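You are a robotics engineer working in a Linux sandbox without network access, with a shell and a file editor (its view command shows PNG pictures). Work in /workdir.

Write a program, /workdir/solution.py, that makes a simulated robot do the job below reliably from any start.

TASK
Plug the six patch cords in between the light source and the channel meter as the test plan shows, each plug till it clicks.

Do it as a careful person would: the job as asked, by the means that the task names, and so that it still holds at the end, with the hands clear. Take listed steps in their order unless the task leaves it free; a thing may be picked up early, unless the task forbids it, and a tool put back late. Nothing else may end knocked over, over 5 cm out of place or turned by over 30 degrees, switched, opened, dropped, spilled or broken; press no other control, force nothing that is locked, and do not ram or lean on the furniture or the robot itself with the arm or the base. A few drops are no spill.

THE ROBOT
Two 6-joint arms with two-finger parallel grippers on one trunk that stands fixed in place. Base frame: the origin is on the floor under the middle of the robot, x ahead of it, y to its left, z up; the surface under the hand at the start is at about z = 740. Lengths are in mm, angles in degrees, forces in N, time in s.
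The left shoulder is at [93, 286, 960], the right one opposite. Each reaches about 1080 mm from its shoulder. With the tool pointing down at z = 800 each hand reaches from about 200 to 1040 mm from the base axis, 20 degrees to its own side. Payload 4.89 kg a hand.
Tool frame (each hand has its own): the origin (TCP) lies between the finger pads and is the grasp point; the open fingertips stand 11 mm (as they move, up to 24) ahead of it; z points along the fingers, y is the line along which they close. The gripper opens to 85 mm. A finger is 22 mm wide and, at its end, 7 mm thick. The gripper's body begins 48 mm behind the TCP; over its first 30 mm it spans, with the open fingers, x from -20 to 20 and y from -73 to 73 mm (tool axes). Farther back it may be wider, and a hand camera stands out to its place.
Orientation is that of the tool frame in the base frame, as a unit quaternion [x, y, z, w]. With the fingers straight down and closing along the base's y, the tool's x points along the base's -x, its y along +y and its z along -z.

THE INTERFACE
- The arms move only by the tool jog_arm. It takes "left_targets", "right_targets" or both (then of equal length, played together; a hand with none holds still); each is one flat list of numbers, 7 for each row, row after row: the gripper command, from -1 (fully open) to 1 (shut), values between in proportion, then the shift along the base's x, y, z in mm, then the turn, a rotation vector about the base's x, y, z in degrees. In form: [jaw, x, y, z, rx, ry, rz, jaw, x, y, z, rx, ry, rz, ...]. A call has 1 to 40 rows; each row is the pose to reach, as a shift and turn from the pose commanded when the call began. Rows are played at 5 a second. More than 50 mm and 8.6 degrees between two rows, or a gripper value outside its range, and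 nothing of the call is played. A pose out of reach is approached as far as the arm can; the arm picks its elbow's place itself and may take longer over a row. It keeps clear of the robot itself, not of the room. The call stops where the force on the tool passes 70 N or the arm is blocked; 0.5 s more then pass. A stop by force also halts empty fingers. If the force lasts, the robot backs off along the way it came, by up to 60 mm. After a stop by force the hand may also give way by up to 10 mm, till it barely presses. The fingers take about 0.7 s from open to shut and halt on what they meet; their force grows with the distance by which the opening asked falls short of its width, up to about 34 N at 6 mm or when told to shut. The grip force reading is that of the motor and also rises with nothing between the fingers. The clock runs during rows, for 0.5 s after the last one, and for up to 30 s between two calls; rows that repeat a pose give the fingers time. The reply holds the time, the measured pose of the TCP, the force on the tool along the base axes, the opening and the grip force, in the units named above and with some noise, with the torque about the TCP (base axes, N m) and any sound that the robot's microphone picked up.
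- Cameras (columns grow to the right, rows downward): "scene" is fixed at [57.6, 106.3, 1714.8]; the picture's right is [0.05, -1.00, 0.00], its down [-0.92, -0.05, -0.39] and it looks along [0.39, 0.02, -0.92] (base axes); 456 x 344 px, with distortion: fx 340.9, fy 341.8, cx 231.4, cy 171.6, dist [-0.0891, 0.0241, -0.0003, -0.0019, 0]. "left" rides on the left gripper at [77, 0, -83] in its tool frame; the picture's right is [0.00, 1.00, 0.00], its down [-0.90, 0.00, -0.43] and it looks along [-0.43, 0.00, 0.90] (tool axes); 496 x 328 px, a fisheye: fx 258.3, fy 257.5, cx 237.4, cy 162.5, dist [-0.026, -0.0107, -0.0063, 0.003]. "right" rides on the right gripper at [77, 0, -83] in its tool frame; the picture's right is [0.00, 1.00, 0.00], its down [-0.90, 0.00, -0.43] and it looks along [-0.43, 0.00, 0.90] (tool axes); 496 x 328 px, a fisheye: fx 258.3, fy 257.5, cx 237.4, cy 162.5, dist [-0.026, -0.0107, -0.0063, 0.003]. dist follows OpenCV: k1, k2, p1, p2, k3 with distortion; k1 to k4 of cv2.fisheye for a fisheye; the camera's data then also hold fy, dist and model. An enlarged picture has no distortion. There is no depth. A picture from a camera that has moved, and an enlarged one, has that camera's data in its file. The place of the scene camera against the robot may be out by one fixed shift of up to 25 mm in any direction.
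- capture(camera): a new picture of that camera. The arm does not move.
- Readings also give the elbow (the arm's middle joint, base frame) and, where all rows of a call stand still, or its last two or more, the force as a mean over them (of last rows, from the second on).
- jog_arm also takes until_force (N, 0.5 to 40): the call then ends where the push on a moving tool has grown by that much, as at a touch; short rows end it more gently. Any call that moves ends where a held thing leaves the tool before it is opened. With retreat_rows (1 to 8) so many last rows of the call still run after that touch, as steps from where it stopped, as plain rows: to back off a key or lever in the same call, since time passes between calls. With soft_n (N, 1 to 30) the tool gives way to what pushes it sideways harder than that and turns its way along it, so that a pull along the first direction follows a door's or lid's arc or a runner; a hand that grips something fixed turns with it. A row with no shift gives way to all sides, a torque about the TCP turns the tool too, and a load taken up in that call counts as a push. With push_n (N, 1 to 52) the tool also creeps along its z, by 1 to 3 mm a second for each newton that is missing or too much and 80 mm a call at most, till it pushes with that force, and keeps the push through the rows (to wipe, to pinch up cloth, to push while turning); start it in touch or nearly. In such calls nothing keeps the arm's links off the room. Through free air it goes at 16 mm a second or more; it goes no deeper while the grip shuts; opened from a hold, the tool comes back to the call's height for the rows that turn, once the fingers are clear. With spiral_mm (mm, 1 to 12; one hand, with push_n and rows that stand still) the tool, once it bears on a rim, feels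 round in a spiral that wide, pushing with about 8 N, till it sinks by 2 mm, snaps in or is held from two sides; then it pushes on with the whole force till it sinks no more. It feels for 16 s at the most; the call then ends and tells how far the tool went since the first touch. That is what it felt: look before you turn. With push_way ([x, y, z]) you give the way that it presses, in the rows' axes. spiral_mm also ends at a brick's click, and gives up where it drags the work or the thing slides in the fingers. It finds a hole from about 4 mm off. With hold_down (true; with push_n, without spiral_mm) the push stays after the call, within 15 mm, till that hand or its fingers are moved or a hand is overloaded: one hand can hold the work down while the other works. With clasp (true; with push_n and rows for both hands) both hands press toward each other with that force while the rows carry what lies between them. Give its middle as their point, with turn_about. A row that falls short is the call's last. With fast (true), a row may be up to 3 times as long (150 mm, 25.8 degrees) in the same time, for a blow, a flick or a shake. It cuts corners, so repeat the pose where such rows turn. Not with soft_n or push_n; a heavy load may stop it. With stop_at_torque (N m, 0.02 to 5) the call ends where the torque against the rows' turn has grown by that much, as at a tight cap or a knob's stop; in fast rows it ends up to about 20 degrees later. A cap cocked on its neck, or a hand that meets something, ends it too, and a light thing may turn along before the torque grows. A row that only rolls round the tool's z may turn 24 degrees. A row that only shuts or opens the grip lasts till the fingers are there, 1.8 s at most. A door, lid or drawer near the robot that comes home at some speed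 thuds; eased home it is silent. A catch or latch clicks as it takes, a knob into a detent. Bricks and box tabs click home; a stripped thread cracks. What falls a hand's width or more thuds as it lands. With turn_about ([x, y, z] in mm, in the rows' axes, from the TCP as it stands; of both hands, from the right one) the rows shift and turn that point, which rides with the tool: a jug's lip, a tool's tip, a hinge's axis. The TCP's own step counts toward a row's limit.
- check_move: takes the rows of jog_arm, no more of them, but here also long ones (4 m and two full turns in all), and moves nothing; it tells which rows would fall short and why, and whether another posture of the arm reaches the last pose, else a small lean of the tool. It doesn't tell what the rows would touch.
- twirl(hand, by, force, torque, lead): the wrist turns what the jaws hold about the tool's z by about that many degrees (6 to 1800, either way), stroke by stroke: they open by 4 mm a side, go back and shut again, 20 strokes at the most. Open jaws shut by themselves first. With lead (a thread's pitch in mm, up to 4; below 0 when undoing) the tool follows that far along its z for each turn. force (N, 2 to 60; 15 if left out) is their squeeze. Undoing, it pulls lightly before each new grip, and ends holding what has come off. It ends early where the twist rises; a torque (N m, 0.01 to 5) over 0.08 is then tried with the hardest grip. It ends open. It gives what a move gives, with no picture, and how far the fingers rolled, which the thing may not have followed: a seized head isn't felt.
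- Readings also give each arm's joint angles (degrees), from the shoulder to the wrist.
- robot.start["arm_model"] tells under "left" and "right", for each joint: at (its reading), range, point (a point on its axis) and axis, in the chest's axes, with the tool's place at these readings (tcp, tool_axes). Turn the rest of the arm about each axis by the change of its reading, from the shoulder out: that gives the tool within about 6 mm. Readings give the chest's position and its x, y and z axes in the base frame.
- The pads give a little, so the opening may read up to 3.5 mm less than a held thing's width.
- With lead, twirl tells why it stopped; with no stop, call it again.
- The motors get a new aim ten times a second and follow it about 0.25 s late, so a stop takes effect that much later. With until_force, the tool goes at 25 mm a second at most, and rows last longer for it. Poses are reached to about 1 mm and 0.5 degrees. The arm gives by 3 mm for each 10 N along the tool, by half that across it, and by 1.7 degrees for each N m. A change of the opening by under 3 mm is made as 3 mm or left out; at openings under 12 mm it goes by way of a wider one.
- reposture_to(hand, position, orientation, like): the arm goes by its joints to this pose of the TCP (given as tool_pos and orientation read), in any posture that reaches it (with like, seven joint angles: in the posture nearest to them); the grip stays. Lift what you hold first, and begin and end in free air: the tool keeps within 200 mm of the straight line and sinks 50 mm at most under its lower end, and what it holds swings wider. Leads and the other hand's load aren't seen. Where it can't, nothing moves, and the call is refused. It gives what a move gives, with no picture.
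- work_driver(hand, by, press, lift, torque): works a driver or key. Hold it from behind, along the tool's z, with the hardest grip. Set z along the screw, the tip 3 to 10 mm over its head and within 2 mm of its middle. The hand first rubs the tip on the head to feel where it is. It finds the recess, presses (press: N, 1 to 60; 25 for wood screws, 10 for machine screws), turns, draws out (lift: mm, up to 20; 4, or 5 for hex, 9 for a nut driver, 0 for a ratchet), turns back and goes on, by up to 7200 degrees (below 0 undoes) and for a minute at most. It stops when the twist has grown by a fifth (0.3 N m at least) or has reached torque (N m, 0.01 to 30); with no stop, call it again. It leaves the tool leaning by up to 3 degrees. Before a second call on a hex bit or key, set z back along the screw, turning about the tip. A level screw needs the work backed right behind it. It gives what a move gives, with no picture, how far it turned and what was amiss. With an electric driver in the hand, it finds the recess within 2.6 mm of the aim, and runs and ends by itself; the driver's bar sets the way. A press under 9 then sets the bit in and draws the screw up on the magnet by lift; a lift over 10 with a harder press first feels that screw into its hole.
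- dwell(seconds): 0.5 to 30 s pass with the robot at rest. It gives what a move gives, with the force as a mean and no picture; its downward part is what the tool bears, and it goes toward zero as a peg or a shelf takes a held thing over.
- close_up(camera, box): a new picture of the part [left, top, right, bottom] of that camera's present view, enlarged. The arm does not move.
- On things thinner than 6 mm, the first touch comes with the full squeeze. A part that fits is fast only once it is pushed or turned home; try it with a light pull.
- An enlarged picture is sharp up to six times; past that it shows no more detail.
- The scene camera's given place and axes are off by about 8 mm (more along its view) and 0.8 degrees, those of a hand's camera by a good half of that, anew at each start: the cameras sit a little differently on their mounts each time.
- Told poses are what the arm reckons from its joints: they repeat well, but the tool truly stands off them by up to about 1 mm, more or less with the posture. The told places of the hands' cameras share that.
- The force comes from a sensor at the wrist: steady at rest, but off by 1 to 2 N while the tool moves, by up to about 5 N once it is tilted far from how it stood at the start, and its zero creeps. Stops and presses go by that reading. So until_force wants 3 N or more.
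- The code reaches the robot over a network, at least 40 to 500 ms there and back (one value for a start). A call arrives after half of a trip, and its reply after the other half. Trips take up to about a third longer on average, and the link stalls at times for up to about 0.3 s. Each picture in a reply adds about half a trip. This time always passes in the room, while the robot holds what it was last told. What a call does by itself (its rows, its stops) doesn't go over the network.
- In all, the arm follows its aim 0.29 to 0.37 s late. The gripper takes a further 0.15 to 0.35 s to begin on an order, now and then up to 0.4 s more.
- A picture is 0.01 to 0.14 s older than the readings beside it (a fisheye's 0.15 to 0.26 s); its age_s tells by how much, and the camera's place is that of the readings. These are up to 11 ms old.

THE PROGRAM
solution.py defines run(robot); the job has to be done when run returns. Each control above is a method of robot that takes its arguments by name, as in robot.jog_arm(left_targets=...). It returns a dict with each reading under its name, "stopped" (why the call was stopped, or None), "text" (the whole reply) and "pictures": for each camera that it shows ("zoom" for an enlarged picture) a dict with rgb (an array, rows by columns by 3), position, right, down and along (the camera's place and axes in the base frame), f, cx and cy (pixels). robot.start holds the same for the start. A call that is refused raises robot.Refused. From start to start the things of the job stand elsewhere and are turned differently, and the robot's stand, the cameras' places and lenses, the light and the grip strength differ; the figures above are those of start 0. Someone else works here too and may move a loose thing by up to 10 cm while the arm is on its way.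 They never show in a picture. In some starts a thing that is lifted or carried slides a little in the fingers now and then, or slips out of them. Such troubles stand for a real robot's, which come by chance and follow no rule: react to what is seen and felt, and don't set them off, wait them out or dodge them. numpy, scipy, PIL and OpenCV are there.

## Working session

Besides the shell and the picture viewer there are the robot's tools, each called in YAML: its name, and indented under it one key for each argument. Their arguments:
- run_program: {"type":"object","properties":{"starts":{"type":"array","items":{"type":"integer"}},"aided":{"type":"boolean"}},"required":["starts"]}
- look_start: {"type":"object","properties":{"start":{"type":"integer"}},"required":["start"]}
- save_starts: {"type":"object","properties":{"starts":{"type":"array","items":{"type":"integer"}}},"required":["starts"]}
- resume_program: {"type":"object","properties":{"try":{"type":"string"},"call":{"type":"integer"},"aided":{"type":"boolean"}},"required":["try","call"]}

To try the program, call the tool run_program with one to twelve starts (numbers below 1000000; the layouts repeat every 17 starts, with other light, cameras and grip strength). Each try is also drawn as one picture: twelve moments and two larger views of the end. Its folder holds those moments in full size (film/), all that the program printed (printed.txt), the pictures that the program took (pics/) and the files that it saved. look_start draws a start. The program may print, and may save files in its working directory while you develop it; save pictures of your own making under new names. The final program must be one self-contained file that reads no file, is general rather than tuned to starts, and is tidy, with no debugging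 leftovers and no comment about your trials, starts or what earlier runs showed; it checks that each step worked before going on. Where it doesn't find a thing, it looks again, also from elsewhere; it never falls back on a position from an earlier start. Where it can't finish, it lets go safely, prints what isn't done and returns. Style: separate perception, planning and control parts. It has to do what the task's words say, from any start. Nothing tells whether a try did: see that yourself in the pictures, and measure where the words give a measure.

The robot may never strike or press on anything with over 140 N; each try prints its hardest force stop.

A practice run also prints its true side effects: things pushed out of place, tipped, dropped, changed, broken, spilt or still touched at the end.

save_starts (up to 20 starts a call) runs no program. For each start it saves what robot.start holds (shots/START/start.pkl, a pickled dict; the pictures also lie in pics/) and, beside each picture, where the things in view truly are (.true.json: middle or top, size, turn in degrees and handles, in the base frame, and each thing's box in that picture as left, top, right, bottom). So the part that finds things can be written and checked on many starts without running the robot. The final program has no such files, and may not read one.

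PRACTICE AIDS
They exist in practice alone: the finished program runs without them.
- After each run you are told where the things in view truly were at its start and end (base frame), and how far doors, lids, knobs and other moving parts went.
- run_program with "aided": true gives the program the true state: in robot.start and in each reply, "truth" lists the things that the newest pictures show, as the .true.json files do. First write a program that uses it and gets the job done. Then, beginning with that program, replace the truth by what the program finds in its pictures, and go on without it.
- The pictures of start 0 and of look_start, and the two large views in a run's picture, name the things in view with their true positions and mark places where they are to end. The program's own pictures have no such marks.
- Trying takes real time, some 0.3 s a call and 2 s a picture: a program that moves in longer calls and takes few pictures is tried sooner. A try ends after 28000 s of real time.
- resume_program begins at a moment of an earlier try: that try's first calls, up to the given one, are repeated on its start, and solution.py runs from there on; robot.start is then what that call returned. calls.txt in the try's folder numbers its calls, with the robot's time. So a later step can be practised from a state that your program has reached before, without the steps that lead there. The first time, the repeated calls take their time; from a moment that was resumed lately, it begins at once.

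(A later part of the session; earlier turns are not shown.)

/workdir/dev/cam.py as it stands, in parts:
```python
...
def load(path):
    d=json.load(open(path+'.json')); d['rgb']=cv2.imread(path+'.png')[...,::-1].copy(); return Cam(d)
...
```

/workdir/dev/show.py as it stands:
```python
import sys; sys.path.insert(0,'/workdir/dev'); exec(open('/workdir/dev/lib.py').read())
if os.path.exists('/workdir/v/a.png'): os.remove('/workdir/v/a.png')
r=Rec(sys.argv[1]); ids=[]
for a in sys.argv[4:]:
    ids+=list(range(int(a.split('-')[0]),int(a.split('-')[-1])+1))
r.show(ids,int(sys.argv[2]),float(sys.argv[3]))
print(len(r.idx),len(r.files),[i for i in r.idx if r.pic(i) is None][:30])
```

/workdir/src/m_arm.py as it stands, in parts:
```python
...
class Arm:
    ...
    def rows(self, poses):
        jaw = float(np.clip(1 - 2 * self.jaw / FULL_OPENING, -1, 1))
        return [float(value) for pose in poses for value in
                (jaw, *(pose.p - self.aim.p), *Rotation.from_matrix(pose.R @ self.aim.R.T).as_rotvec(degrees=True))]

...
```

```bash
cd /workdir && cat > dev/pushes.py <<'E'
import sys,re
def nums(s): return [float(x) for x in re.findall(r'-?\d+\.\d+',s)]
for run in sys.argv[1:]:
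    print('##',run); cur=None
    for l in open(f'/workdir/runs/{run}/log.txt'):
        w=l.split()
        if len(w)<2: continue
        k=w[1]; n=nums(l)
        if k=='=====': name=f"{w[0]:>4} {w[2][:3]}{'ABCDEF123456'[int(w[3][1])*6+int(w[4][0])] if w[3]!='None' else '?'}"; s=''; first=True
        elif k=='behind': s+=(' flat' if 'True' in l else f' TILT(p{n[4]:.0f} r{n[5]:.0f})')+f' yaw{n[3]:.0f}'
        elif k=='gripped': s+=f' x{n[0]:.1f} err(z{n[6]:.1f} p{n[8]:.1f})'
        elif k=='inhand' and first: s+=f' in(x{n[0]:.1f} z{n[2]:.1f} p{n[4]:.1f}{"!" if max(n[7:10])>.45 else ""})'
        elif k=='socket' and first: s+=f' so({n[1]:.1f},{n[2]:.1f})'
        elif k=='start' and first: s+=f' st(y{n[1]:.1f} z{n[2]:.1f})'
        elif k=='push' and first:
            print(name,'OK  ' if 'snap' in l else f'{-n[0]:4.1f}',s); first=False
E
python3 dev/pushes.py 013_start0 013_start22 013_start12 | cut -c1-190
```

```text
## 013_start0
  38 oraC OK    flat yaw-3 x0.2 err(z-0.3 p1.2) in(x0.6 z-0.5 p-0.1) so(0.1,0.1) st(y-0.5 z0.1)
  68 aquA OK    flat yaw13 x0.4 err(z-0.2 p1.1) in(x0.6 z-0.5 p-0.1) so(0.2,0.2) st(y-0.2 z0.6)
  97 greE OK    TILT(p4 r-4) yaw23 x-1.4 err(z1.4 p5.0) in(x0.9 z-0.6 p-0.1) so(-0.1,0.2) st(y0.4 z-0.3)
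 126 gre2 OK    flat yaw33 x0.7 err(z-0.6 p0.7) in(x1.2 z-0.8 p-0.3) so(-0.0,0.3) st(y0.7 z-0.7)
 155 aqu3  3.4  flat yaw13 x0.4 err(z-0.3 p1.3) in(x0.1 z-0.1 p0.5) so(0.0,0.4) st(y0.2 z-0.3)
 200 bluF OK    flat yaw-3 x0.3 err(z-0.2 p1.2) in(x0.8 z-0.3 p0.1!) in(x-0.0 z-0.0 p-0.0) so(0.0,0.3) st(y0.6 z-0.1)
 231 yel1 OK    flat yaw21 x-0.1 err(z0.2 p0.9) in(x0.7 z-0.6 p0.1) so(-0.1,0.1) st(y-0.1 z0.0)
 263 vio6 OK    flat yaw-5 x0.3 err(z0.3 p0.9) in(x0.5 z-0.1 p0.1) so(0.1,0.3) st(y0.3 z0.8)
 320 vioD OK    TILT(p14 r-2) yaw6 x0.3 err(z0.1 p0.5) in(x1.0 z-0.3 p-0.0!) in(x0.1 z-0.3 p-0.2) so(0.1,0.2) st(y-0.2 z0.7)
 352 yelB OK    flat yaw-40 x0.3 err(z0.0 p1.1) in(x0.7 z0.1 p-0.0!) in(x0.1 z-0.1 p-0.1) so(0.1,0.4) st(y0.1 z0.0)
 382 blu5  8.9  flat yaw-3 x0.5 err(z-0.1 p1.4) in(x-0.2 z2.4 p-10.0!) in(x-0.1 z-0.0 p-0.5) so(-0.1,0.2) st(y0.3 z0.2)
 478 ora4 OK    flat yaw2 x0.3 err(z-0.1 p1.1) in(x-0.1 z-0.1 p0.2) so(-0.1,0.2) st(y0.2 z0.4)
 554 blu5  3.6  TILT(p-1 r43) yaw-4 x-1.7 err(z1.7 p-1.7) in(x0.2 z-0.2 p-1.2!) in(x0.3 z-0.3 p-0.4) so(-0.1,0.3) st(y-0.3 z0.0)
 614 blu5  4.5  TILT(p-2 r-34) yaw24 x-0.5 err(z0.2 p-1.6) in(x0.8 z-0.2 p-0.3) so(-0.0,0.4) st(y0.3 z-0.4)
## 013_start22
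  38 aquA OK    flat yaw-8 x0.1 err(z0.2 p1.2) in(x0.0 z-0.3 p0.2) so(0.4,-0.2) st(y0.2 z0.1)
  68 greE OK    flat yaw2 x-0.0 err(z0.2 p1.3) in(x0.5 z-0.4 p0.0) so(0.1,0.1) st(y0.7 z-0.3)
 125 gre2 OK    flat yaw7 x0.4 err(z0.3 p1.4) in(x-0.0 z-0.1 p0.2) so(0.1,0.1) st(y0.2 z-0.0)
 154 bluF  3.9  flat yaw-4 x0.2 err(z0.2 p1.1) in(x0.5 z-0.4 p-0.1) so(0.2,0.1) st(y0.5 z0.6)
 210 bluF OK    flat yaw-7 x0.5 err(z0.1 p1.2) in(x0.0 z-0.1 p0.2) so(-0.1,0.1) st(y-0.2 z0.1)
 237 vioD OK    flat yaw2 x-0.1 err(z0.2 p1.2) in(x0.7 z-0.6 p-0.2) so(-0.1,0.1) st(y0.3 z0.9)
 266 aqu3 OK    flat yaw-12 x0.7 err(z-0.1 p1.3) in(x0.4 z-0.2 p0.3) so(0.2,0.2) st(y-0.6 z-0.1)
 295 oraC OK    flat yaw-4 x0.6 err(z0.2 p1.4) in(x0.1 z-0.1 p0.3) so(0.2,-0.0) st(y-0.2 z-0.2)
 325 yelB OK    flat yaw-3 x0.1 err(z0.4 p1.2) in(x0.6 z-0.1 p0.1) so(-0.0,0.1) st(y-0.4 z0.3)
 355 vio6  3.8  flat yaw-17 x0.4 err(z0.2 p1.3) in(x0.3 z0.1 p0.2) so(-0.0,0.2) st(y0.2 z-0.2)
 411 blu5  3.9  flat yaw-20 x0.1 err(z0.1 p1.2) in(x0.8 z-0.3 p0.0) so(0.1,0.1) st(y0.4 z-0.6)
 548 ora4 OK    flat yaw-4 x0.1 err(z-0.1 p1.0) in(x0.1 z0.1 p0.0) so(-0.1,0.0) st(y-0.1 z0.1)
 581 blu5  4.5  TILT(p-1 r29) yaw-6 x-2.8 err(z2.5 p-0.3) in(x0.5 z-0.2 p-0.1) so(-0.0,-0.1) st(y0.1 z-0.0)
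 639 blu5  3.8  TILT(p-0 r23) yaw-6 x-3.1 err(z2.9 p-0.6) in(x0.4 z0.1 p0.1) so(0.1,0.3) st(y0.2 z-0.9)
 727 blu5  3.6  TILT(p-1 r23) yaw-12 x-2.4 err(z2.7 p-0.0) in(x-0.3 z0.0 p0.3) so(-0.2,-0.1) st(y0.0 z-0.2)
 839 blu5  4.0  TILT(p-1 r21) yaw-11 x-2.9 err(z2.3 p-0.1) in(x0.5 z-0.0 p0.3!) in(x0.2 z0.0 p-0.1) so(0.2,0.2) st(y0.2 z0.6)
 901 blu5  3.7  TILT(p-0 r19) yaw-1 x-2.6 err(z2.5 p-0.4) in(x0.1 z-0.2 p0.2) so(0.1,-0.1) st(y0.2 z0.0)
## 013_start12
  38 oraC  3.4  flat yaw2 x0.7 err(z-0.1 p1.2) in(x0.7 z-0.6 p0.0) so(-0.1,0.3) st(y0.6 z-0.1)
  98 aquA OK    flat yaw-2 x0.3 err(z-0.1 p1.0) in(x0.9 z-0.4 p0.0) so(-0.3,0.2) st(y-0.6 z0.6)
 127 bluF OK    TILT(p1 r1) yaw-12 x-0.5 err(z1.5 p1.7) in(x0.1 z-0.0 p-0.0) so(-0.1,0.1) st(y-0.6 z-0.1)
 158 greE OK    flat yaw-7 x0.4 err(z-0.1 p1.1) in(x0.4 z-0.4 p-0.2) so(0.1,0.2) st(y-0.6 z0.7)
 187 vioD OK    flat yaw-15 x0.2 err(z0.1 p1.5) in(x0.6 z-0.4 p-0.1) so(-0.0,0.5) st(y0.4 z0.6)
 216 gre2 OK    flat yaw-76 x0.5 err(z-0.2 p1.0) in(x0.6 z-0.7 p-0.0) so(-0.1,0.3) st(y0.1 z0.7)
 251 vio6 OK    flat yaw-30 x0.2 err(z0.2 p1.6) in(x0.7 z-0.8 p-0.1) so(-0.2,0.1) st(y-0.3 z0.7)
 281 yel1 OK    flat yaw-6 x0.3 err(z0.1 p1.5) in(x-0.1 z-0.3 p0.4) so(0.1,0.2) st(y-0.2 z0.0)
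 310 aqu3 OK    flat yaw-3 x0.2 err(z0.0 p1.1) in(x0.3 z0.2 p0.1) so(-0.3,0.2) st(y-0.5 z-0.8)
 339 blu5 OK    flat yaw19 x0.7 err(z0.5 p1.5) in(x8.0 z-4.2 p0.0!) in(x-5.3 z2.9 p-0.8!) in(x-1.0 z0.6 p0.4) so(0.1,-0.1) st(y-0.1 z0.4)
 378 yelB OK    flat yaw-6 x0.2 err(z0.0 p1.3) in(x0.7 z-0.9 p-0.3) so(0.0,0.1) st(y0.0 z-0.8)
 430 ora4 OK    flat yaw70 x0.3 err(z0.4 p1.4) in(x0.1 z-0.0 p0.1) so(-0.2,-0.1) st(y-0.0 z-0.9)
```

```bash
cd /workdir && grep -n "def push_in" -A42 dev/src_v1/o_hand.py; grep -hE "push|start|=====" runs/012_start0/log.txt | cut -c1-150 | head -60
```

```text
116:def push_in(arm, hold, seat):
117-    """Push a lined-up plug in till it clicks, giving way to what presses it sideways."""
118-    def gap():
119-        return -(seat.inverse @ arm.pose @ hold.pose).p[0]
120-
121-    way, idle = seat.R[:, 0], arm.force
122-    arm.sounds = arm.sounds.replace("snap", "")
123-    dbg("start", (seat.inverse @ arm.pose @ hold.pose).p, euler(seat.inverse @ arm.pose @ hold.pose))  #DBG
124-    if gap() > 5.0:
125-        arm.feel(arm.aim.shifted(way * (gap() - 4.0)), limit=6.5, step=0.8, rest=2)
126-    dbg("enter", (seat.inverse @ arm.pose @ hold.pose).p, (arm.force - idle) @ seat.R, bool(arm.stopped))  #DBG
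127-    if gap() > TIP_LENGTH - 3.5:
128-        arm.move(rest=6, push_n=8, spiral_mm=4, push_way=[float(v) for v in way])
129-        dbg("spiral", (seat.inverse @ arm.pose @ hold.pose).p, euler(seat.inverse @ arm.pose @ hold.pose), (arm.force - idle) @ seat.R, arm.stopped, arm.sounds)  #DBG
130-        require(gap() < TIP_LENGTH - 3.0, "the plug does not find the socket")
131-    for _ in range(16):
132-        load = (arm.force - idle) @ seat.R
133-        if "snap" in arm.sounds or -load[0] > PUSH_LIMIT or gap() < -4.0 or arm.opening < PLUG_THICKNESS:
134-            break
135-        arm.move(arm.aim.shifted(seat.R @ [PUSH_STEP, *np.clip(0.07 * load[1:], -0.25, 0.25)]), rest=2)
136-        dbg("  push", (seat.inverse @ arm.pose @ hold.pose).p, (arm.force - idle) @ seat.R, arm.sounds)  #DBG
137-    arm.move(arm.aim.shifted(way * min((arm.pose.p - arm.aim.p) @ way, 0.0)), rest=1)
138-    return "snap" in arm.sounds
139-
140-
141-def let_go(arm):
142-    """Open the fingers a little and draw them up and away."""
143-    arm.grip(WORK_OPENING)
144-    back = arm.aim.R[:, 2] * [-1, -1, 0]
145-    arm.feel(arm.aim.shifted(UP * 25 + back * 20), limit=10.0)
146-    arm.move(arm.aim.shifted(UP * 45), rest=1)
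147-
148-
149-def lay_down(arm, scene, hold, landing):
150-    """Lay the held plug on the bench."""
151-    tool = hold.tool(landing)
152-    carry(arm, scene, tool.shifted(UP * 25))
153-    arm.feel(tool, limit=4.0, step=3.0)
154-    let_go(arm)
155-
156-
157-def drag(arm, grip, shift):
158-    """Pinch a cord where it lies and draw it along, with its plug in tow."""
  38 ===== aqua (0, 0) try 1
  64 trial [0.00 0.00 0.00] {} [0.00 0.00 0.00] start [0.39 -0.54] [-3.79 0.27 -0.17] [-8.63 -0.20 1.49] [-1.33 0.34 -0.11] [-9.39 -0.48 1.36] [-0.11 
  71 trial [0.00 -1.00 0.00] {} [0.00 0.00 0.00] start [0.09 -0.04] [-3.62 0.36 -0.32] [-8.25 0.16 0.64] [-1.27 0.34 -0.56] [-9.22 -0.06 1.03] [-0.11 
  78 trial [0.00 1.00 0.00] {} [0.00 0.00 0.00] start [0.74 -0.38] [-3.61 0.12 0.06] [-8.98 -0.14 1.54] [-0.70 0.20 -0.24] [-8.94 -0.46 1.57] [0.27 1.
  85 trial [0.00 -2.00 0.00] {} [0.00 0.00 0.00] start [1.05 0.25] [-3.88 0.26 -0.68] [-7.44 0.27 1.82] [-1.52 0.44 -0.72] [-9.53 0.30 1.27] [-0.03 -1
  92 trial [0.00 2.00 0.00] {} [0.00 0.00 0.00] start [0.34 -0.33] [-3.63 0.16 0.18] [-8.57 0.29 2.12] [-1.43 0.34 0.18] [-11.94 0.06 2.24] [-0.11 2.4
  97 trial [0.00 -3.00 0.00] {} [0.00 0.00 0.00] start [0.20 0.06] [-3.91 0.31 -0.61] [-9.27 -0.07 1.62] [-2.39 0.59 -0.50] [-11.81 0.29 1.71] [0.03 -
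 104 trial [0.00 0.00 0.00] {} [0.00 0.00 0.00] start [-0.55 0.80] [-4.10 -0.18 -0.18] [-9.36 0.14 0.80] [-1.20 -0.21 -0.08] [-9.93 0.13 -0.37] [-0.10
 109 trial [0.00 -1.00 0.00] {} [0.00 0.00 0.00] start [0.35 -0.18] RIM [-9.33 0.41 -0.23]
 113 trial [0.00 1.00 0.00] {} [0.00 0.00 0.00] start [0.29 -0.32] RIM [-9.32 0.52 -0.08]
 119 trial [0.00 -2.00 0.00] {} [0.00 0.00 0.00] start [0.30 0.49] [-3.72 0.15 -0.42] [-10.17 -0.21 1.29] [-1.76 0.38 -0.37] [-11.12 -0.20 1.85] [0.03
 126 trial [0.00 -1.00 -1.50] {} [0.00 0.00 0.00] start [0.06 0.05] [-3.83 0.37 -0.12] [-10.01 0.01 1.25] [-1.83 0.35 -0.12] [-9.80 0.01 0.87] [-1.59 
 133 trial [0.00 -1.00 1.50] {} [0.00 0.00 0.00] start [0.02 0.56] [-3.73 0.10 -0.22] [-9.77 0.34 0.72] [-0.94 -0.03 -0.42] [-9.37 0.41 0.81] [1.51 -0
 138 trial [-2.00 -1.00 0.00] {} [0.00 0.00 0.00] start [-0.27 -0.43] RIM [-9.47 -0.01 -0.36]
 144 trial [2.00 -1.00 0.00] {} [0.00 0.00 0.00] start [-0.55 -0.30] [-4.58 0.06 -0.75] [-10.94 0.26 2.41] [-1.78 -0.17 -0.55] [-11.44 0.25 2.16] [0.2
 151 trial [0.00 -1.00 0.00] {'z': -0.5} [0.00 0.00 0.00] start [-0.43 0.22] [-4.08 0.03 -0.38] [-10.89 -0.75 0.82] [-1.69 -0.39 -0.48] [-10.96 -1.06 
 158 trial [0.00 -1.00 0.00] {'z': 0.5} [0.00 0.00 0.00] start [0.23 0.02] [-3.79 -0.26 -0.28] [-9.46 -0.25 0.75] [-0.79 -0.44 -0.28] [-8.58 0.14 0.64
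 175 trial [0.00 -1.00 0.00] {'y': -0.5} [0.00 0.00 0.00] start [-0.74 0.69] RIM [-14.59 -0.98 0.62]
 179 trial [0.00 -1.00 0.00] {'y': 0.5} [0.00 0.00 0.00] start [-1.27 0.69] RIM [-10.77 -1.29 0.55]
 183 trial [0.00 1.00 0.00] {} [0.00 1.00 0.00] start [-1.13 0.68] RIM [-12.82 -1.09 0.94]
 187 trial [0.00 1.00 0.00] {} [0.00 0.00 1.00] start [-1.20 0.61] RIM [-11.88 -1.27 0.88]
 191 trial [0.00 1.00 0.00] {} [1.50 0.00 0.00] start [-1.19 0.67] RIM [-12.53 -1.23 0.92]
 195 trial [0.00 2.00 0.00] {} [0.00 1.00 0.00] start [-1.13 0.63] RIM [-12.60 -1.05 1.10]
 199 trial [0.00 2.00 0.00] {} [0.00 0.00 1.00] start [-1.08 0.69] RIM [-12.60 -1.09 1.10]
 203 trial [0.00 2.00 0.00] {} [1.50 0.00 0.00] start [-1.15 0.67] RIM [-12.55 -1.08 1.16]
    require(push_in(arm, self.hold, scene.seat(socket)), "the plug did not click")
  File "solution.py", line 1534, in push_in
```

```bash
cd /workdir && python3 - <<'E'
import re,glob
def nums(s): return [float(x) for x in re.findall(r'-?\d+\.\d+',s)]
for run in sorted(glob.glob('runs/01[01]*/log.txt')):
    print('##',run); out=''; c=0
    for l in open(run):
        w=l.split()
        if len(w)<2: continue
        k=w[1]; n=nums(l)
        if k=='start': 
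            c+=1
            if c>7: break
            out+=f'\n{w[0]} '
        elif k in('enter','push'): out+=f' {-n[0]:.1f}/{-n[3]:.0f}'+('*' if 'snap' in l else '')
    print(out)
E
```

```text
## runs/010_start0/log.txt

53  10.4/-1 5.0/-0 6.0/-0 7.0/-0 8.0/-0 9.0/-0 10.0/-0 11.0/-0 12.0/0 13.0/0 14.0/0
110  8.3/-1 5.0/-1 6.0/-0 7.0/-0 8.0/-0 9.0/-0 10.0/-0 11.0/-0 12.0/-0 13.0/-0 14.0/-0
146  8.7/3 5.0/-1 6.0/-1 7.0/-1 8.0/-1 9.0/-1 10.0/-1 11.0/-1 12.0/-1*
197  9.2/3 5.0/1 6.0/1 7.0/1 8.0/1 9.0/1 10.0/1 11.0/1 12.0/1 13.0/1 14.0/0
250  9.3/4 5.0/-0 6.0/-0 7.0/-0 8.0/-0 9.0/-0 10.0/-0 11.0/-0 12.0/-0 13.0/-0*
285  8.6/2 5.0/-0 6.0/-0 7.0/-0 8.0/-0 9.0/-0 10.0/0 11.0/0 12.0/-0 13.0/-0*
320  4.3/-11
## runs/010_start18/log.txt

53  8.2/1 5.0/0 6.0/0 7.0/0 8.0/0 9.0/0 10.0/0 11.0/0 12.0/0 13.0/0 14.0/0
107  9.4/3 5.0/-0 6.0/-0 7.0/-0 8.0/-0 9.0/-0 10.0/-0 11.0/-0 12.0/-0*
141  9.3/-0 5.0/-0 6.0/-0 7.0/-0 8.0/-0 9.0/-0 10.0/-0 11.0/-0 12.0/-0 13.0/-0 14.0/-0*
181  8.5/-0 5.0/1 6.0/1 7.0/0 8.0/1 9.0/1 10.0/1 11.0/1 12.0/1 13.0/1 14.0/1
217  12.3/-10 5.0/-5 6.0/-5 7.0/-5 8.0/-5 9.0/-5 10.0/-5 11.0/4 12.0/6 13.0/6 14.0/6
257  9.6/1 5.0/-0 6.0/-0 7.0/-1 8.0/-0 9.0/-1 10.0/-1 11.0/-0 12.0/-1 13.0/-1 14.0/-1
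312  9.2/1 5.0/-0 6.0/-0 7.0/-0 8.0/-0 9.0/-0 10.0/-0 11.0/-0 12.0/-0 13.0/-0 14.0/-0
## runs/010_start22/log.txt

53  8.7/2 5.0/0 6.0/0 7.0/0 8.0/0 9.0/0 10.0/0 11.0/0 12.0/0 13.0/0 14.0/0*
89  8.5/3 5.0/0 6.0/0 7.0/0 8.0/0 9.0/0 10.0/0 11.0/0 12.0/0 13.0/0 14.0/0*
126  8.9/1 5.0/0 6.0/0 7.0/0 8.0/0 9.0/0 10.0/0 11.0/0 12.0/0 13.0/0 14.0/0*
162  10.5/6 5.0/-2 6.0/-2 7.0/-2 8.0/-2 9.0/-2 10.0/-2 11.0/-2 12.0/-2 13.0/-2 14.0/-2
202  10.6/7 5.0/3 6.0/3 7.0/3 8.0/3 9.0/3 10.0/3 11.0/3 12.0/4 13.0/4 14.0/4
241  2.9/-0 5.0/3 6.0/3 7.0/3 8.0/3 9.0/3 10.0/3 11.0/3 12.0/3 13.0/3 14.0/3
278  7.5/0 5.0/-1 6.0/-0 7.0/-1 8.0/-0 9.0/-1 10.0/-1 11.0/-1 12.0/-1 13.0/-0 14.0/-1
## runs/011_start0/log.txt

56  5.5/5 4.6/7 4.1/8 2.8/9 1.4/9 1.3/10 -0.6/9*
91  7.4/-1 7.8/3 7.4/5 5.9/4 5.3/6 5.0/8 4.4/10 3.2/12 1.8/14 1.0/11*
129  7.5/-3 7.6/-0 7.4/4 6.5/4 5.5/6 5.0/7 3.9/9 2.7/9 1.7/9 0.5/9*
185  5.8/5 5.3/7 4.7/9 4.6/11 3.9/12 3.7/15 1.1/13 0.3/12*
220  7.2/-1 7.2/3 7.2/6 7.2/9 6.0/10 5.7/13 4.7/14 4.5/18 2.0/16 0.7/11*
258  6.9/-1 6.9/2 6.8/5 6.7/8 5.5/8 5.0/9 5.0/12 3.8/13 3.7/16 3.7/18
298  6.2/6 6.5/0 6.1/4 6.1/6 5.4/8 5.0/10 4.2/12 4.2/14 1.5/13 1.0/11*
## runs/011_start22/log.txt

54  5.9/5 5.4/6 4.3/8 3.9/9 2.5/9 1.0/9 -0.6/9*
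89  5.1/6 4.7/7 4.3/8 2.6/9 1.9/9 0.4/9*
125  9.1/-1 3.2/4 3.2/7 3.2/11 3.2/13 1.1/13 0.9/11*
163  5.4/4 4.9/6 4.0/8 3.3/9 1.8/10 1.7/12 1.7/12 -1.0/10*
201  7.3/6 5.5/6 5.3/8 5.0/10 4.0/13 3.8/15 3.2/15 3.1/19
239  6.2/-3 6.3/-0 6.3/4 6.2/6 5.3/9 5.2/11 4.7/13 2.2/13 1.8/12 1.7/14 -0.5/12*
279  6.3/-2 6.3/-0 6.3/4 6.1/5 5.5/7 5.4/9 4.2/12 4.1/15 1.0/12 0.7/12*
## runs/011_start26/log.txt

55  6.1/4 5.4/6 4.5/8 4.3/11 2.8/11 2.7/11 2.5/15 -0.6/12*
108  5.7/6 5.1/7 4.2/9 3.7/12 1.2/10 0.3/9*
142  5.3/5 4.7/6 4.0/8 3.5/9 3.2/10 1.1/9 0.4/10*
179  5.3/5 4.6/7 4.3/7 3.7/9 3.1/10 0.8/10 0.3/10*
216  5.0/6 4.4/6 4.3/8 2.6/9 2.6/9 0.5/10*
281  7.2/0 7.2/2 7.2/6 5.7/5 4.4/5 4.0/7 3.5/9 2.9/11 2.2/13 -0.6/10*
321  6.8/-1 7.0/2 7.0/6 5.8/6 5.4/8 5.0/11 5.0/13 3.7/15 3.7/17 -0.2/12*
```

```bash
cd /workdir && python3 - <<'E'
import re,glob
def nums(s): return [float(x) for x in re.findall(r'-?\d+\.\d+',s)]
for run in sorted(glob.glob('runs/011*/log.txt'))+['runs/012_start%d/log.txt'%i for i in (5,12,22,26)]:
    print('##',run); out=''; c=0; name=''
    for l in open(run):
        w=l.split()
        if len(w)<2: continue
        k=w[1]; n=nums(l)
        if k=='=====': name=f"{w[2][:3]}{'ABCDEF123456'[int(w[3][1])*6+int(w[4][0])] if w[3]!='None' else '?'}"; mx=0
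        if k=='start': 
            c+=1
            out+=f' {name}:'; mx=0
        elif k in('enter','push'):
            mx=max(mx,-n[3])
            if 'snap' in l: out+=f'{mx:.0f}'
        elif k=='SETBACK' and 'click' in l: out+=f'FAIL{mx:.0f}'
    print(out)
E
python3 dev/brief.py 013_start11 013_start13 013_start2 013_start14| sed -E 's/ @[0-9]+//; s/!did not click LAY/X/; s/!has slid too far in th LAY/SLID/; s/Ns//g' | awk '{printf "%s;", $0} /^##/{print ""}' | sed -E 's/ +/ /g; s/##/\n##/g' | cut -c1-2600
```

```text
## runs/011_start0/log.txt
 aquA:10 greE:14 gre2:9 aqu3:15 bluF:18 blu5:FAIL18 oraC:14 yel1:12 vio6:11 ora4:11 vioD:12 yelB:10
## runs/011_start22/log.txt
 aquA:9 greE:9 gre2:13 bluF:12 aqu3:FAIL19 oraC:14 yel1:15 yelB:12 vio6:FAIL21 vio6:16 vioD:11 ora4:14
## runs/011_start26/log.txt
 vioD:15 aqu3:12 bluF:10 gre2:10 oraC:10 greE:13 yel1:17 yelB:FAIL21 vio6:FAIL18 yelB:FAIL19 ora4:FAIL1 aquA:FAIL19 aquA:FAIL18 blu5:FAIL18 yelB:FAIL20 blu5:FAIL20 aquA:FAIL18 blu5:FAIL18 blu5:FAIL22 vio6:14
## runs/012_start5/log.txt

## runs/012_start12/log.txt

## runs/012_start22/log.txt

## runs/012_start26/log.txt


## 013_start11;
; 38 oraC t1(549,128,-25) | -0.9/12N*; 68 aquA t1(547,-22,-11) route4 | 3.9/1 | 3.6/2 | 3.1/1 | 3.2/-1 X; 132 bluF t1(576,26,35) | 3.3/1 | 2.7/1 | -1.1/10N*; 177 aquA t2(545,112,-4 z10 p8 r-17 s0.9) | 3.6/-1 | 4.0/2 | 3.9/-0 | 3.3/1 X; 235 aquA t3(484,151,-1 z9 p-0 r-26 s0.9) | 4.0/1 | 4.4/1 | 3.3/1 | 3.2/1 X; 295 greE t1(593,-115,-15) | -0.5/10N*; 327 gre2 t1(579,-161,-17) SLID; 355 gre2 t2(498,-175,23 z6 p3 r5 s0.8) SLID; 383 gre2 t3(557,-184,17 z8 p7 r1 s0.8) SLID; 411 vioD t1(543,-218,-16) | -1.3/10N*; 442 yel1 t1(562,-328,-7) SLID; 470 yel1 t2(557,-220,-5) SLID; 498 yel1 t3(557,-312,3) SLID; 526 gre2 t4(513,-134,26 z9 p13 r2 s0.8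) SLID; 554 yel1 t4(559,-220,-6) SLID; 582 aquA t4(546,118,1 z9 p8 r1 s0.8) SLID; 611 blu5 t1(535,80,24) route4 back54 SLID; 649 ora4 t1(549,108,69 z11 p-2 r1 s0.7) SLID; 679 blu5 t2(530,130,-32 z6 p-2 r85 s0.8) closed10.90 LAY; 702 ora4 t2(530,214,37 z7 p-8 r-86 s0.6) closed11.20 LAY; 725 ora4 t3(537,140,-4 z9 p-1 r46 s0.8) closed17.20 short3 SLID; 758 aquA t5(527,-10,38) route4 back54 | 2.2/1 | 2.2/1 | 2.5/0 | 2.7/2 X; 824 ora4 t4(530,191,27 z7 p2 r1 s0.9) SLID; 854 blu5 t3 DRAG; 873 vio6 t1(520,-240,-55) SLID; 902 vio6 t2(559,-213,7 z10 p15 r4 s0.7) SLID;
## 013_start13;
; 38 aquA t1(530,163,17 z7 p1 r-6 s0.8) | 3.4/-0 | -0.5/12N*; 78 greE t1(530,69,-5) | -1.5/11N*; 109 aqu3 t1 !can be taken neither b; 115 aqu3 t2 !can be taken neither b; 121 aqu3 t3 !can be taken neither b; 127 gre2 t1(532,22,-2) SLID; 155 gre2 t2(503,-47,-7 z9 p8 r-3 s0.8) SLID; 183 gre2 t3(494,23,-0) SLID; 211 aqu3 t4 !can be taken neither b; 217 gre2 t4(503,-46,-7 z8 p7 r-4 s0.7) SLID; 245 vioD t1(432,2,30 z8 p1 r-1 s0.7) back12 | -1.0/10N*; 275 bluF t1(511,224,-32) route5 back40 | 2.3/-2 | -1.5/9N*; 320 blu5 t1(536,265,-33) SLID; 350 oraC t1 DRAG; 366 blu5 t2(410,295,76 z7 p-1 r2 s0.7) SLID; 396 yel1 t1(467,-128,4 z7 p2 r-8 s0.8) SLID; 424 yel1 t2(503,-67,1 z8 p1 r3 s0.8) SLID; 452 yel1 t3(453,-119,7 z7 p2 r-1 s0.7) SLID; 480 oraC t2 DRAG; 496 oraC t3 DRAG; 512 yel1 t4(505,-67,4) SLID; 540 blu5 t3(454,352,35 z10 p0 r-29 s0.9) SLID; 570 blu5 t4(499,406,-136 z12 p-11 r91 s0.6) closed10.80 LAY; 593 gre2 t5(494,20,-16) SLID; 621 oraC t4 DRAG; 637 oraC t5(515,238,-118 z8 p2 r84 s0.2) !is not where it was se;
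## 013_start2;
; 38 bluF t1(444,92,19) | 0.0/12N*; 67 oraC t1(437,209,-25) | -0.9/10N*; 97 aquA t1(423,30,24) route5 | 4.3/2 | 4.1/1 | 3.5/1 | 3.2/1 X; 158 greE t1(420,-61,8 z7 p1 r-1 s0.8) | 1.1/-3 | 1.9/-1 | 3.0/2 | 1.4/-3 X; 216 greE t2(425,28,0 z7 p2 r-2 s0.8) back13 | 3.2/2 | 2.0/2 | 8.7/1 | 8.8/1 X; 275 greE t3(426,-53,-0) | 1.7/-1 | 1.5/-3 | 2.3/-2 | 1.1/-3 X; 333 aquA t2(432,174,24 z10 p12 r3 s0.8) | 3.0/0 | 3.5/1 | 2.3/1 | 2.7/1 X; 393 aquA t3(419,236,30 z7 p-1 r-16 s0.8) back9 | 2.9/1 | 3.4/1 | 3.2/1 | -1.4/11N*; 447 vioD t1(402,-145,-23 z7 p0 r-1 s0.7) | -0.8/12N*; 476 gre2 t4(418,-110,8) SLID; 505 yel1 t1(504,-265,-29) SLID; 533 yel1 t2(437,-159,-15) SLID; 561 yel1 t3(434,-235,-28 z9 p11 r-4 s0.8) SLID; 589 aqu3 t1(432,-12,3) SLID; 617 aqu3 t2(438,-95,18) SLID; 645 aqu3 t3(438,-93,8 z6 p5 r6 s0.8) SLID; 673 ora4 t1(457,251,-25) SLID; 703 ora4 t2(431,186,8 z10 p15 r-2 s0.7) SLID; 733 yel1 t4(430,-157,-14 z8 p7 r-4 s0.8) SLID; 761 ora4 t3(430,257,7 z10 p15 r-2 s0.8) SLID; 791 ora4 t4(430,187,8 z9 p14 r-1 s0.8) SLID; 821 gre2 t5(438,-52,2) SLID; 849 aqu3 t4(432,-94,21) SLID; 877 yel1 t5(436,-235,-29 z9 p12 r-2 s0.7) SLID; 905 yel1 t6(409,-138,-9 z8 p10 r-6 s0.8) back7 SLID; 934 gre2 t6(448,-136,-100 z6 p-0 r87 s0.9) closed10.80 LAY;
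## 013_start14;
; 38 aqu3 t1(408,144,5) | 3.3/-0 | 3.2/1 | 3.2/0 | 3.6/1 X; 98 greE t1(448,52,0) SLID; 127 greE t2(447,128,-0) SLID; 155 bluF t1(500,188,-13) SLID; 183 bluF t2(448,138,8) SLID; 211 bluF t3(417,-20,-7) SLID; 239 gre2 t3(448,5,-21) | 3.1/3 | 3.4/1 | 3.0/2 | 3.7/0 X; 301 aqu3 t2(446,89,-0) | 4.6/0 | 3.5/2 | 3.6/3 | 3.9/-2 X; 361 oraC t1(486,292,9) SLID; 389 oraC t2(471,333,21) SLID; 417 bluF t4(429,124,25) SLID; 445 aqu3 t3(446,7,0) | 3.7/-2 | 3.1/0 | 3.7/-0 | 3.3/0 X; 503 vioD t1(477,-50,1) SLID; 531 aqu3 t4(447,89,-0) | 3.5/-1 | 3.7/0 | 3.7/3 | 3.5/0 X; 589 vioD t2(429,1,-21) SLID; 617 yel1 t1(386,-154,-30 z7 p0 r-0 s0.8) | 3.0/2 | 2.9/2 | 3.2/2 | 2.9/2 X; 678 yel1 t2(435,-2,-0) | 1.3/-3 | 3.4/1 | 1.2/-5 | 3.2/1 X; 736 yel1 t3(446,-0,-0) | 2.7/-1 | 1.6/-2 | 1.8/-3 | 2.6/1 X; 794 vioD t3(438,89,-7) SLID; 825 oraC t3(436,265,19) SLID; 853 yel1 t4(446,-2,0) | 3.1/-1 | 3.1/1 | 3.6/1 | 3.4/1 X; 910 aqu3 t5(448,-39,-9) | 3.9/-1 | 3.9/1 | 4.1/3 | 3.9/0 X; 968 gre2 t4(439,-132,-8) | -1.4/11N*; 998 oraC t4(444,336,24) SLID;1027 vioD t4(447,158,3) SLID;1055 bluF t5(438,126,10) SLID;
```

```bash
cd /workdir && cat > dev/t12.py <<'E'
import sys,pickle,re,numpy as np
from scipy.spatial.transform import Rotation as Ro
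def nums(s): return [float(x) for x in re.findall(r'-?\d+\.\d+',s)]
run=sys.argv[1]
start,calls=pickle.load(open(f'/workdir/runs/{run}/rec.pkl','rb'))
name='';cnt=0
for l in open(f'/workdir/runs/{run}/log.txt'):
    w=l.split()
    if len(w)<2: continue
    k=w[1]; n=nums(l); i=int(w[0])
    if k=='=====': name=f"{w[2][:3]}{'ABCDEF123456'[int(w[3][1])*6+int(w[4][0])] if w[3]!='None' else '?'}"
    if k in('start','push','enter'):
        nm,kw,r,_=calls[i-1]; side='left' if 'left_targets' in kw else 'right'
        R=Ro.from_quat(r[side+'_orientation']); F=np.array(r.get(side+'_mean force',r[side+'_wrist_force'])); T=np.array(r[side+'_ft_torque'])
        if k=='start': R0,F0,T0=R,F,T; rows=[]; cnt+=1
        else:
            rows.append((-n[0],F-F0,T-T0,(R*R0.inv()).as_rotvec(degrees=True),n[1],n[2]))
            nxt='snap' in l
            if nxt or -n[3]>17.4:
                j=int(np.argmin([x[1][0] for x in rows])); g,f,t,a,y,z=rows[j]
                print(i,name,side[0],'OK ' if nxt else 'hi ',f'gap{g:.1f} y{y:.1f} z{z:.1f} F',f.round(1),'T',t.round(2),'rot',a.round(1))
E
python3 dev/t12.py 011_start26 | head -24;  python3 dev/t12.py 011_start0 | head -14
```

```text
63 vioD r OK  gap2.5 y-0.0 z0.1 F [-14.8  -2.8   1.6] T [-0.07  0.32 -0.07] rot [-0.1  0.7  0.1]
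114 aqu3 l OK  gap3.7 y0.0 z0.1 F [-11.5   0.6   0.9] T [-0.02  0.18 -0.03] rot [-0.2  0.7 -0.1]
149 bluF l OK  gap3.2 y0.5 z-0.1 F [-10.   -0.7   0.8] T [-0.07  0.14 -0.04] rot [-0.1  0.6 -0.1]
186 gre2 l OK  gap3.1 y-0.1 z0.3 F [-10.1   1.3   2. ] T [0.   0.1  0.01] rot [-0.1  0.  -0. ]
222 oraC l OK  gap0.5 y-0.0 z-0.4 F [-9.7  0.2  0.6] T [0.01 0.14 0.01] rot [0.1 0.1 0. ]
291 greE l OK  gap2.2 y-0.0 z-0.0 F [-13.1  -0.9   0.7] T [0.04 0.33 0.05] rot [ 0.2  0.6 -0.2]
331 yel1 l OK  gap3.7 y-0.2 z-0.0 F [-16.6   1.8   0.4] T [0.07 0.19 0.01] rot [ 0.4  1.  -0.2]
368 yelB l hi  gap4.6 y0.2 z0.2 F [-20.6   0.4   3.9] T [0.01 0.35 0.08] rot [ 1.9  2.8 -0.8]
423 vio6 l hi  gap2.4 y-0.5 z0.4 F [-17.7   3.8   2.8] T [0.15 0.34 0.  ] rot [-0.1  3.5 -1.9]
462 yelB l hi  gap4.4 y0.8 z0.4 F [-18.9  -0.7   3.1] T [-0.14  0.25 -0.03] rot [ 1.   2.  -0.4]
576 aquA r hi  gap2.5 y0.7 z-0.6 F [-18.   -1.1   1.2] T [-0.06  0.38 -0.05] rot [-0.2  1.4  0.2]
577 aquA r hi  gap1.7 y0.9 z-0.5 F [-18.9  -1.5   1.4] T [ 0.    0.41 -0.05] rot [-0.2  1.4  0.2]
714 aquA l hi  gap2.4 y-0.2 z-0.6 F [-18.5  -0.5   1.3] T [-0.04  0.13  0.02] rot [ 0.   1.3 -0.1]
779 blu5 l hi  gap3.8 y-0.9 z0.7 F [-18.1   2.7   2.3] T [0.09 0.15 0.12] rot [0.7 3.3 1.4]
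843 yelB l hi  gap3.1 y-0.3 z0.3 F [-17.6   0.8   3.3] T [0.05 0.23 0.04] rot [-0.   0.5  0. ]
844 yelB l hi  gap3.0 y-0.2 z0.4 F [-20.    0.2   2.4] T [0.05 0.3  0.04] rot [-0.   0.7  0. ]
882 blu5 l hi  gap5.0 y-0.1 z-0.2 F [-19.9   6.4  13.1] T [0.06 0.06 0.13] rot [ 1.6  1.7 -0. ]
1033 aquA r hi  gap3.6 y1.2 z1.1 F [-18.2  -2.5   2.1] T [-0.01  0.34 -0.02] rot [ 1.2  2.3 -0.3]
1268 blu5 r hi  gap6.0 y0.1 z0.5 F [-18.3   0.1   3.1] T [0.   0.23 0.02] rot [ 1.7  1.3 -0.5]
1356 blu5 r hi  gap3.2 y-0.1 z0.2 F [-17.6   2.2   0.9] T [0.07 0.33 0.03] rot [0.2 0.9 0. ]
1357 blu5 r hi  gap3.0 y-0.1 z0.2 F [-21.8   2.1   1.3] T [0.06 0.38 0.01] rot [0.  1.1 0. ]
1424 vio6 r OK  gap3.9 y-0.2 z-0.3 F [-14.2   0.9   3.1] T [ 0.01  0.23 -0.01] rot [-0.1  1.2 -0. ]
63 aquA l OK  gap1.3 y0.4 z0.3 F [-9.8 -0.8  2.2] T [0.02 0.24 0.02] rot [-0.   0.5  0. ]
101 greE l OK  gap1.8 y0.1 z-0.1 F [-13.7   0.4   2.8] T [-0.04  0.17  0.01] rot [ 0.   0.2 -0.2]
139 gre2 l OK  gap0.5 y-0.2 z0.1 F [-9.3 -0.8  0.7] T [0.09 0.18 0.01] rot [-0.2  0.  -0. ]
193 aqu3 l OK  gap3.7 y-0.3 z-0.2 F [-14.8   0.6   1.9] T [0.01 0.19 0.03] rot [ 0.   0.9 -0.2]
228 bluF l hi  gap4.5 y-0.0 z0.3 F [-17.7   0.4   3.4] T [0.   0.06 0.03] rot [0.2 1.2 0.5]
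230 bluF l OK  gap4.5 y-0.0 z0.3 F [-17.7   0.4   3.4] T [0.   0.06 0.03] rot [0.2 1.2 0.5]
268 blu5 l hi  gap3.7 y-0.4 z0.1 F [-18.2   1.2   3.5] T [0.04 0.38 0.  ] rot [ 0.1  1.3 -0.1]
308 oraC l OK  gap4.2 y-0.3 z-0.2 F [-13.8  -0.2   3.2] T [0.03 0.21 0.03] rot [ 0.5  0.6 -0.1]
345 yel1 l OK  gap3.7 y0.0 z-0.2 F [-12.2   1.3   2.1] T [0.26 0.09 0.1 ] rot [0.3 0.7 0.2]
400 vio6 r OK  gap4.6 y0.2 z0.2 F [-11.3   0.7   2.3] T [-0.11  0.16  0.  ] rot [0.3 0.8 0.4]
455 ora4 l OK  gap1.9 y-0.4 z0.1 F [-10.9  -0.6  -0.1] T [0.04 0.26 0.02] rot [ 0.   0.7 -0.1]
492 vioD l OK  gap1.6 y0.1 z0.1 F [-11.6   0.6   2.6] T [-0.08  0.18  0.  ] rot [-0.   0.7 -0. ]
531 yelB l OK  gap4.1 y-0.1 z-0.2 F [-9.5 -0.6  1.1] T [0.06 0.21 0.  ] rot [-0.1  0.2 -0.1]
```

```bash
cd /workdir && cat dev/e6.py | head -50; grep -n "truth" -r dev/lib.py | head -5; python3 - <<'E'
import pickle
start,calls=pickle.load(open('/workdir/runs/013_start14/rec.pkl','rb'))
r=calls[54][2]
for t in r.get('truth',[])[:40]: print(str(t)[:330])
E
```

```text
def run(robot):
    arms={s:Arm(robot,s) for s in ('left','right')}
    park={'left':Pose(np.array([380,560,1080.]),tool_axes(0,0)),'right':Pose(np.array([380,-560,1080.]),tool_axes(0,0))}
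    for s in arms: arms[s].move(park[s])
    a=arms['left']; a.move(Pose(np.array([480,100,950.]),tool_axes(0,15)))
    for x,y in ((350,400),(260,200),(350,-400),(650,-400),(260,-200),(350,330),(400,400)):
        r=robot.check_move(left_targets=a.rows([Pose(np.array([x,y,880.]),tool_axes(0,15)),Pose(np.array([x,y,766.]),tool_axes(0,15))]))
        print(x,y,r['text'][:420], [k for k in r.keys() if k not in ('text',)])
    print({k:[j['range'] for j in (v['joints'] if 'joints' in v else v)] if 0 else str(v)[:900] for k,v in robot.start['arm_model'].items() if k=='left'})
{'name': 'orange patch cord', 'centre': [361.0, 251.0, 744.0], 'corners': [[274.0, 212.0, 742.0], [293.0, 184.0, 742.0], [462.0, 288.0, 745.0], [449.0, 325.0, 745.0]], 'top_z': 745.0}
{'name': 'orange plug', 'centre': [472.0, 334.0, 745.0], 'size': [14.0, 11.0, 54.0], 'yaw': -69.0, 'tilt': 90, 'foot_top_z': [740.0, 751.0]}
{'name': 'orange plug', 'centre': [487.0, 292.0, 745.0], 'size': [14.0, 11.0, 54.0], 'yaw': -81.0, 'tilt': 90, 'foot_top_z': [740.0, 751.0]}
{'name': 'blue patch cord', 'centre': [374.0, 245.0, 742.0], 'corners': [[279.0, 259.0, 741.0], [476.0, 194.0, 745.0], [486.0, 240.0, 746.0], [290.0, 290.0, 741.0]], 'top_z': 746.0}
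{'name': 'blue plug', 'centre': [510.0, 235.0, 745.0], 'size': [14.0, 11.0, 54.0], 'yaw': -102.0, 'tilt': 90, 'foot_top_z': [740.0, 751.0]}
{'name': 'blue plug', 'centre': [500.0, 189.0, 745.0], 'size': [14.0, 11.0, 54.0], 'yaw': -103.0, 'tilt': 90, 'foot_top_z': [740.0, 751.0]}
{'name': 'teal patch cord', 'centre': [334.0, 43.0, 751.0], 'corners': [[261.0, 44.0, 745.0], [276.0, -1.0, 744.0], [465.0, -56.0, 785.0], [380.0, 188.0, 745.0]], 'top_z': 785.0}
{'name': 'teal plug', 'centre': [404.0, 192.0, 745.0], 'size': [14.0, 11.0, 54.0], 'yaw': -80.0, 'tilt': 90, 'foot_top_z': [740.0, 751.0]}
{'name': 'teal plug', 'centre': [490.0, -57.0, 785.0], 'size': [14.0, 11.0, 54.0], 'yaw': -92.0, 'tilt': 90, 'foot_top_z': [780.0, 791.0]}
{'name': 'green patch cord', 'centre': [313.0, 28.0, 742.0], 'corners': [[219.0, 42.0, 741.0], [219.0, 9.0, 741.0], [424.0, 4.0, 745.0], [424.0, 52.0, 745.0]], 'top_z': 745.0}
{'name': 'green plug', 'centre': [449.0, 52.0, 745.0], 'size': [14.0, 11.0, 54.0], 'yaw': -90.0, 'tilt': 90, 'foot_top_z': [740.0, 751.0]}
{'name': 'green plug', 'centre': [449.0, 4.0, 745.0], 'size': [14.0, 11.0, 54.0], 'yaw': -90.0, 'tilt': 90, 'foot_top_z': [740.0, 751.0]}
{'name': 'purple patch cord', 'centre': [343.0, -76.0, 742.0], 'corners': [[248.0, -59.0, 741.0], [249.0, -93.0, 741.0], [454.0, -98.0, 745.0], [453.0, -50.0, 745.0]], 'top_z': 745.0}
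{'name': 'purple plug', 'centre': [478.0, -50.0, 745.0], 'size': [14.0, 11.0, 54.0], 'yaw': -89.0, 'tilt': 90, 'foot_top_z': [740.0, 751.0]}
{'name': 'purple plug', 'centre': [479.0, -98.0, 745.0], 'size': [14.0, 11.0, 54.0], 'yaw': -89.0, 'tilt': 90, 'foot_top_z': [740.0, 751.0]}
{'name': 'yellow patch cord', 'centre': [258.0, -106.0, 743.0], 'corners': [[171.0, -73.0, 740.0], [341.0, -182.0, 745.0], [365.0, -142.0, 745.0], [187.0, -40.0, 741.0]], 'top_z': 745.0}
```

```bash
cd /workdir && python3 dev/show.py 013_start14 4 0.8 49 55 63 71
```

```text
260 260 []
```

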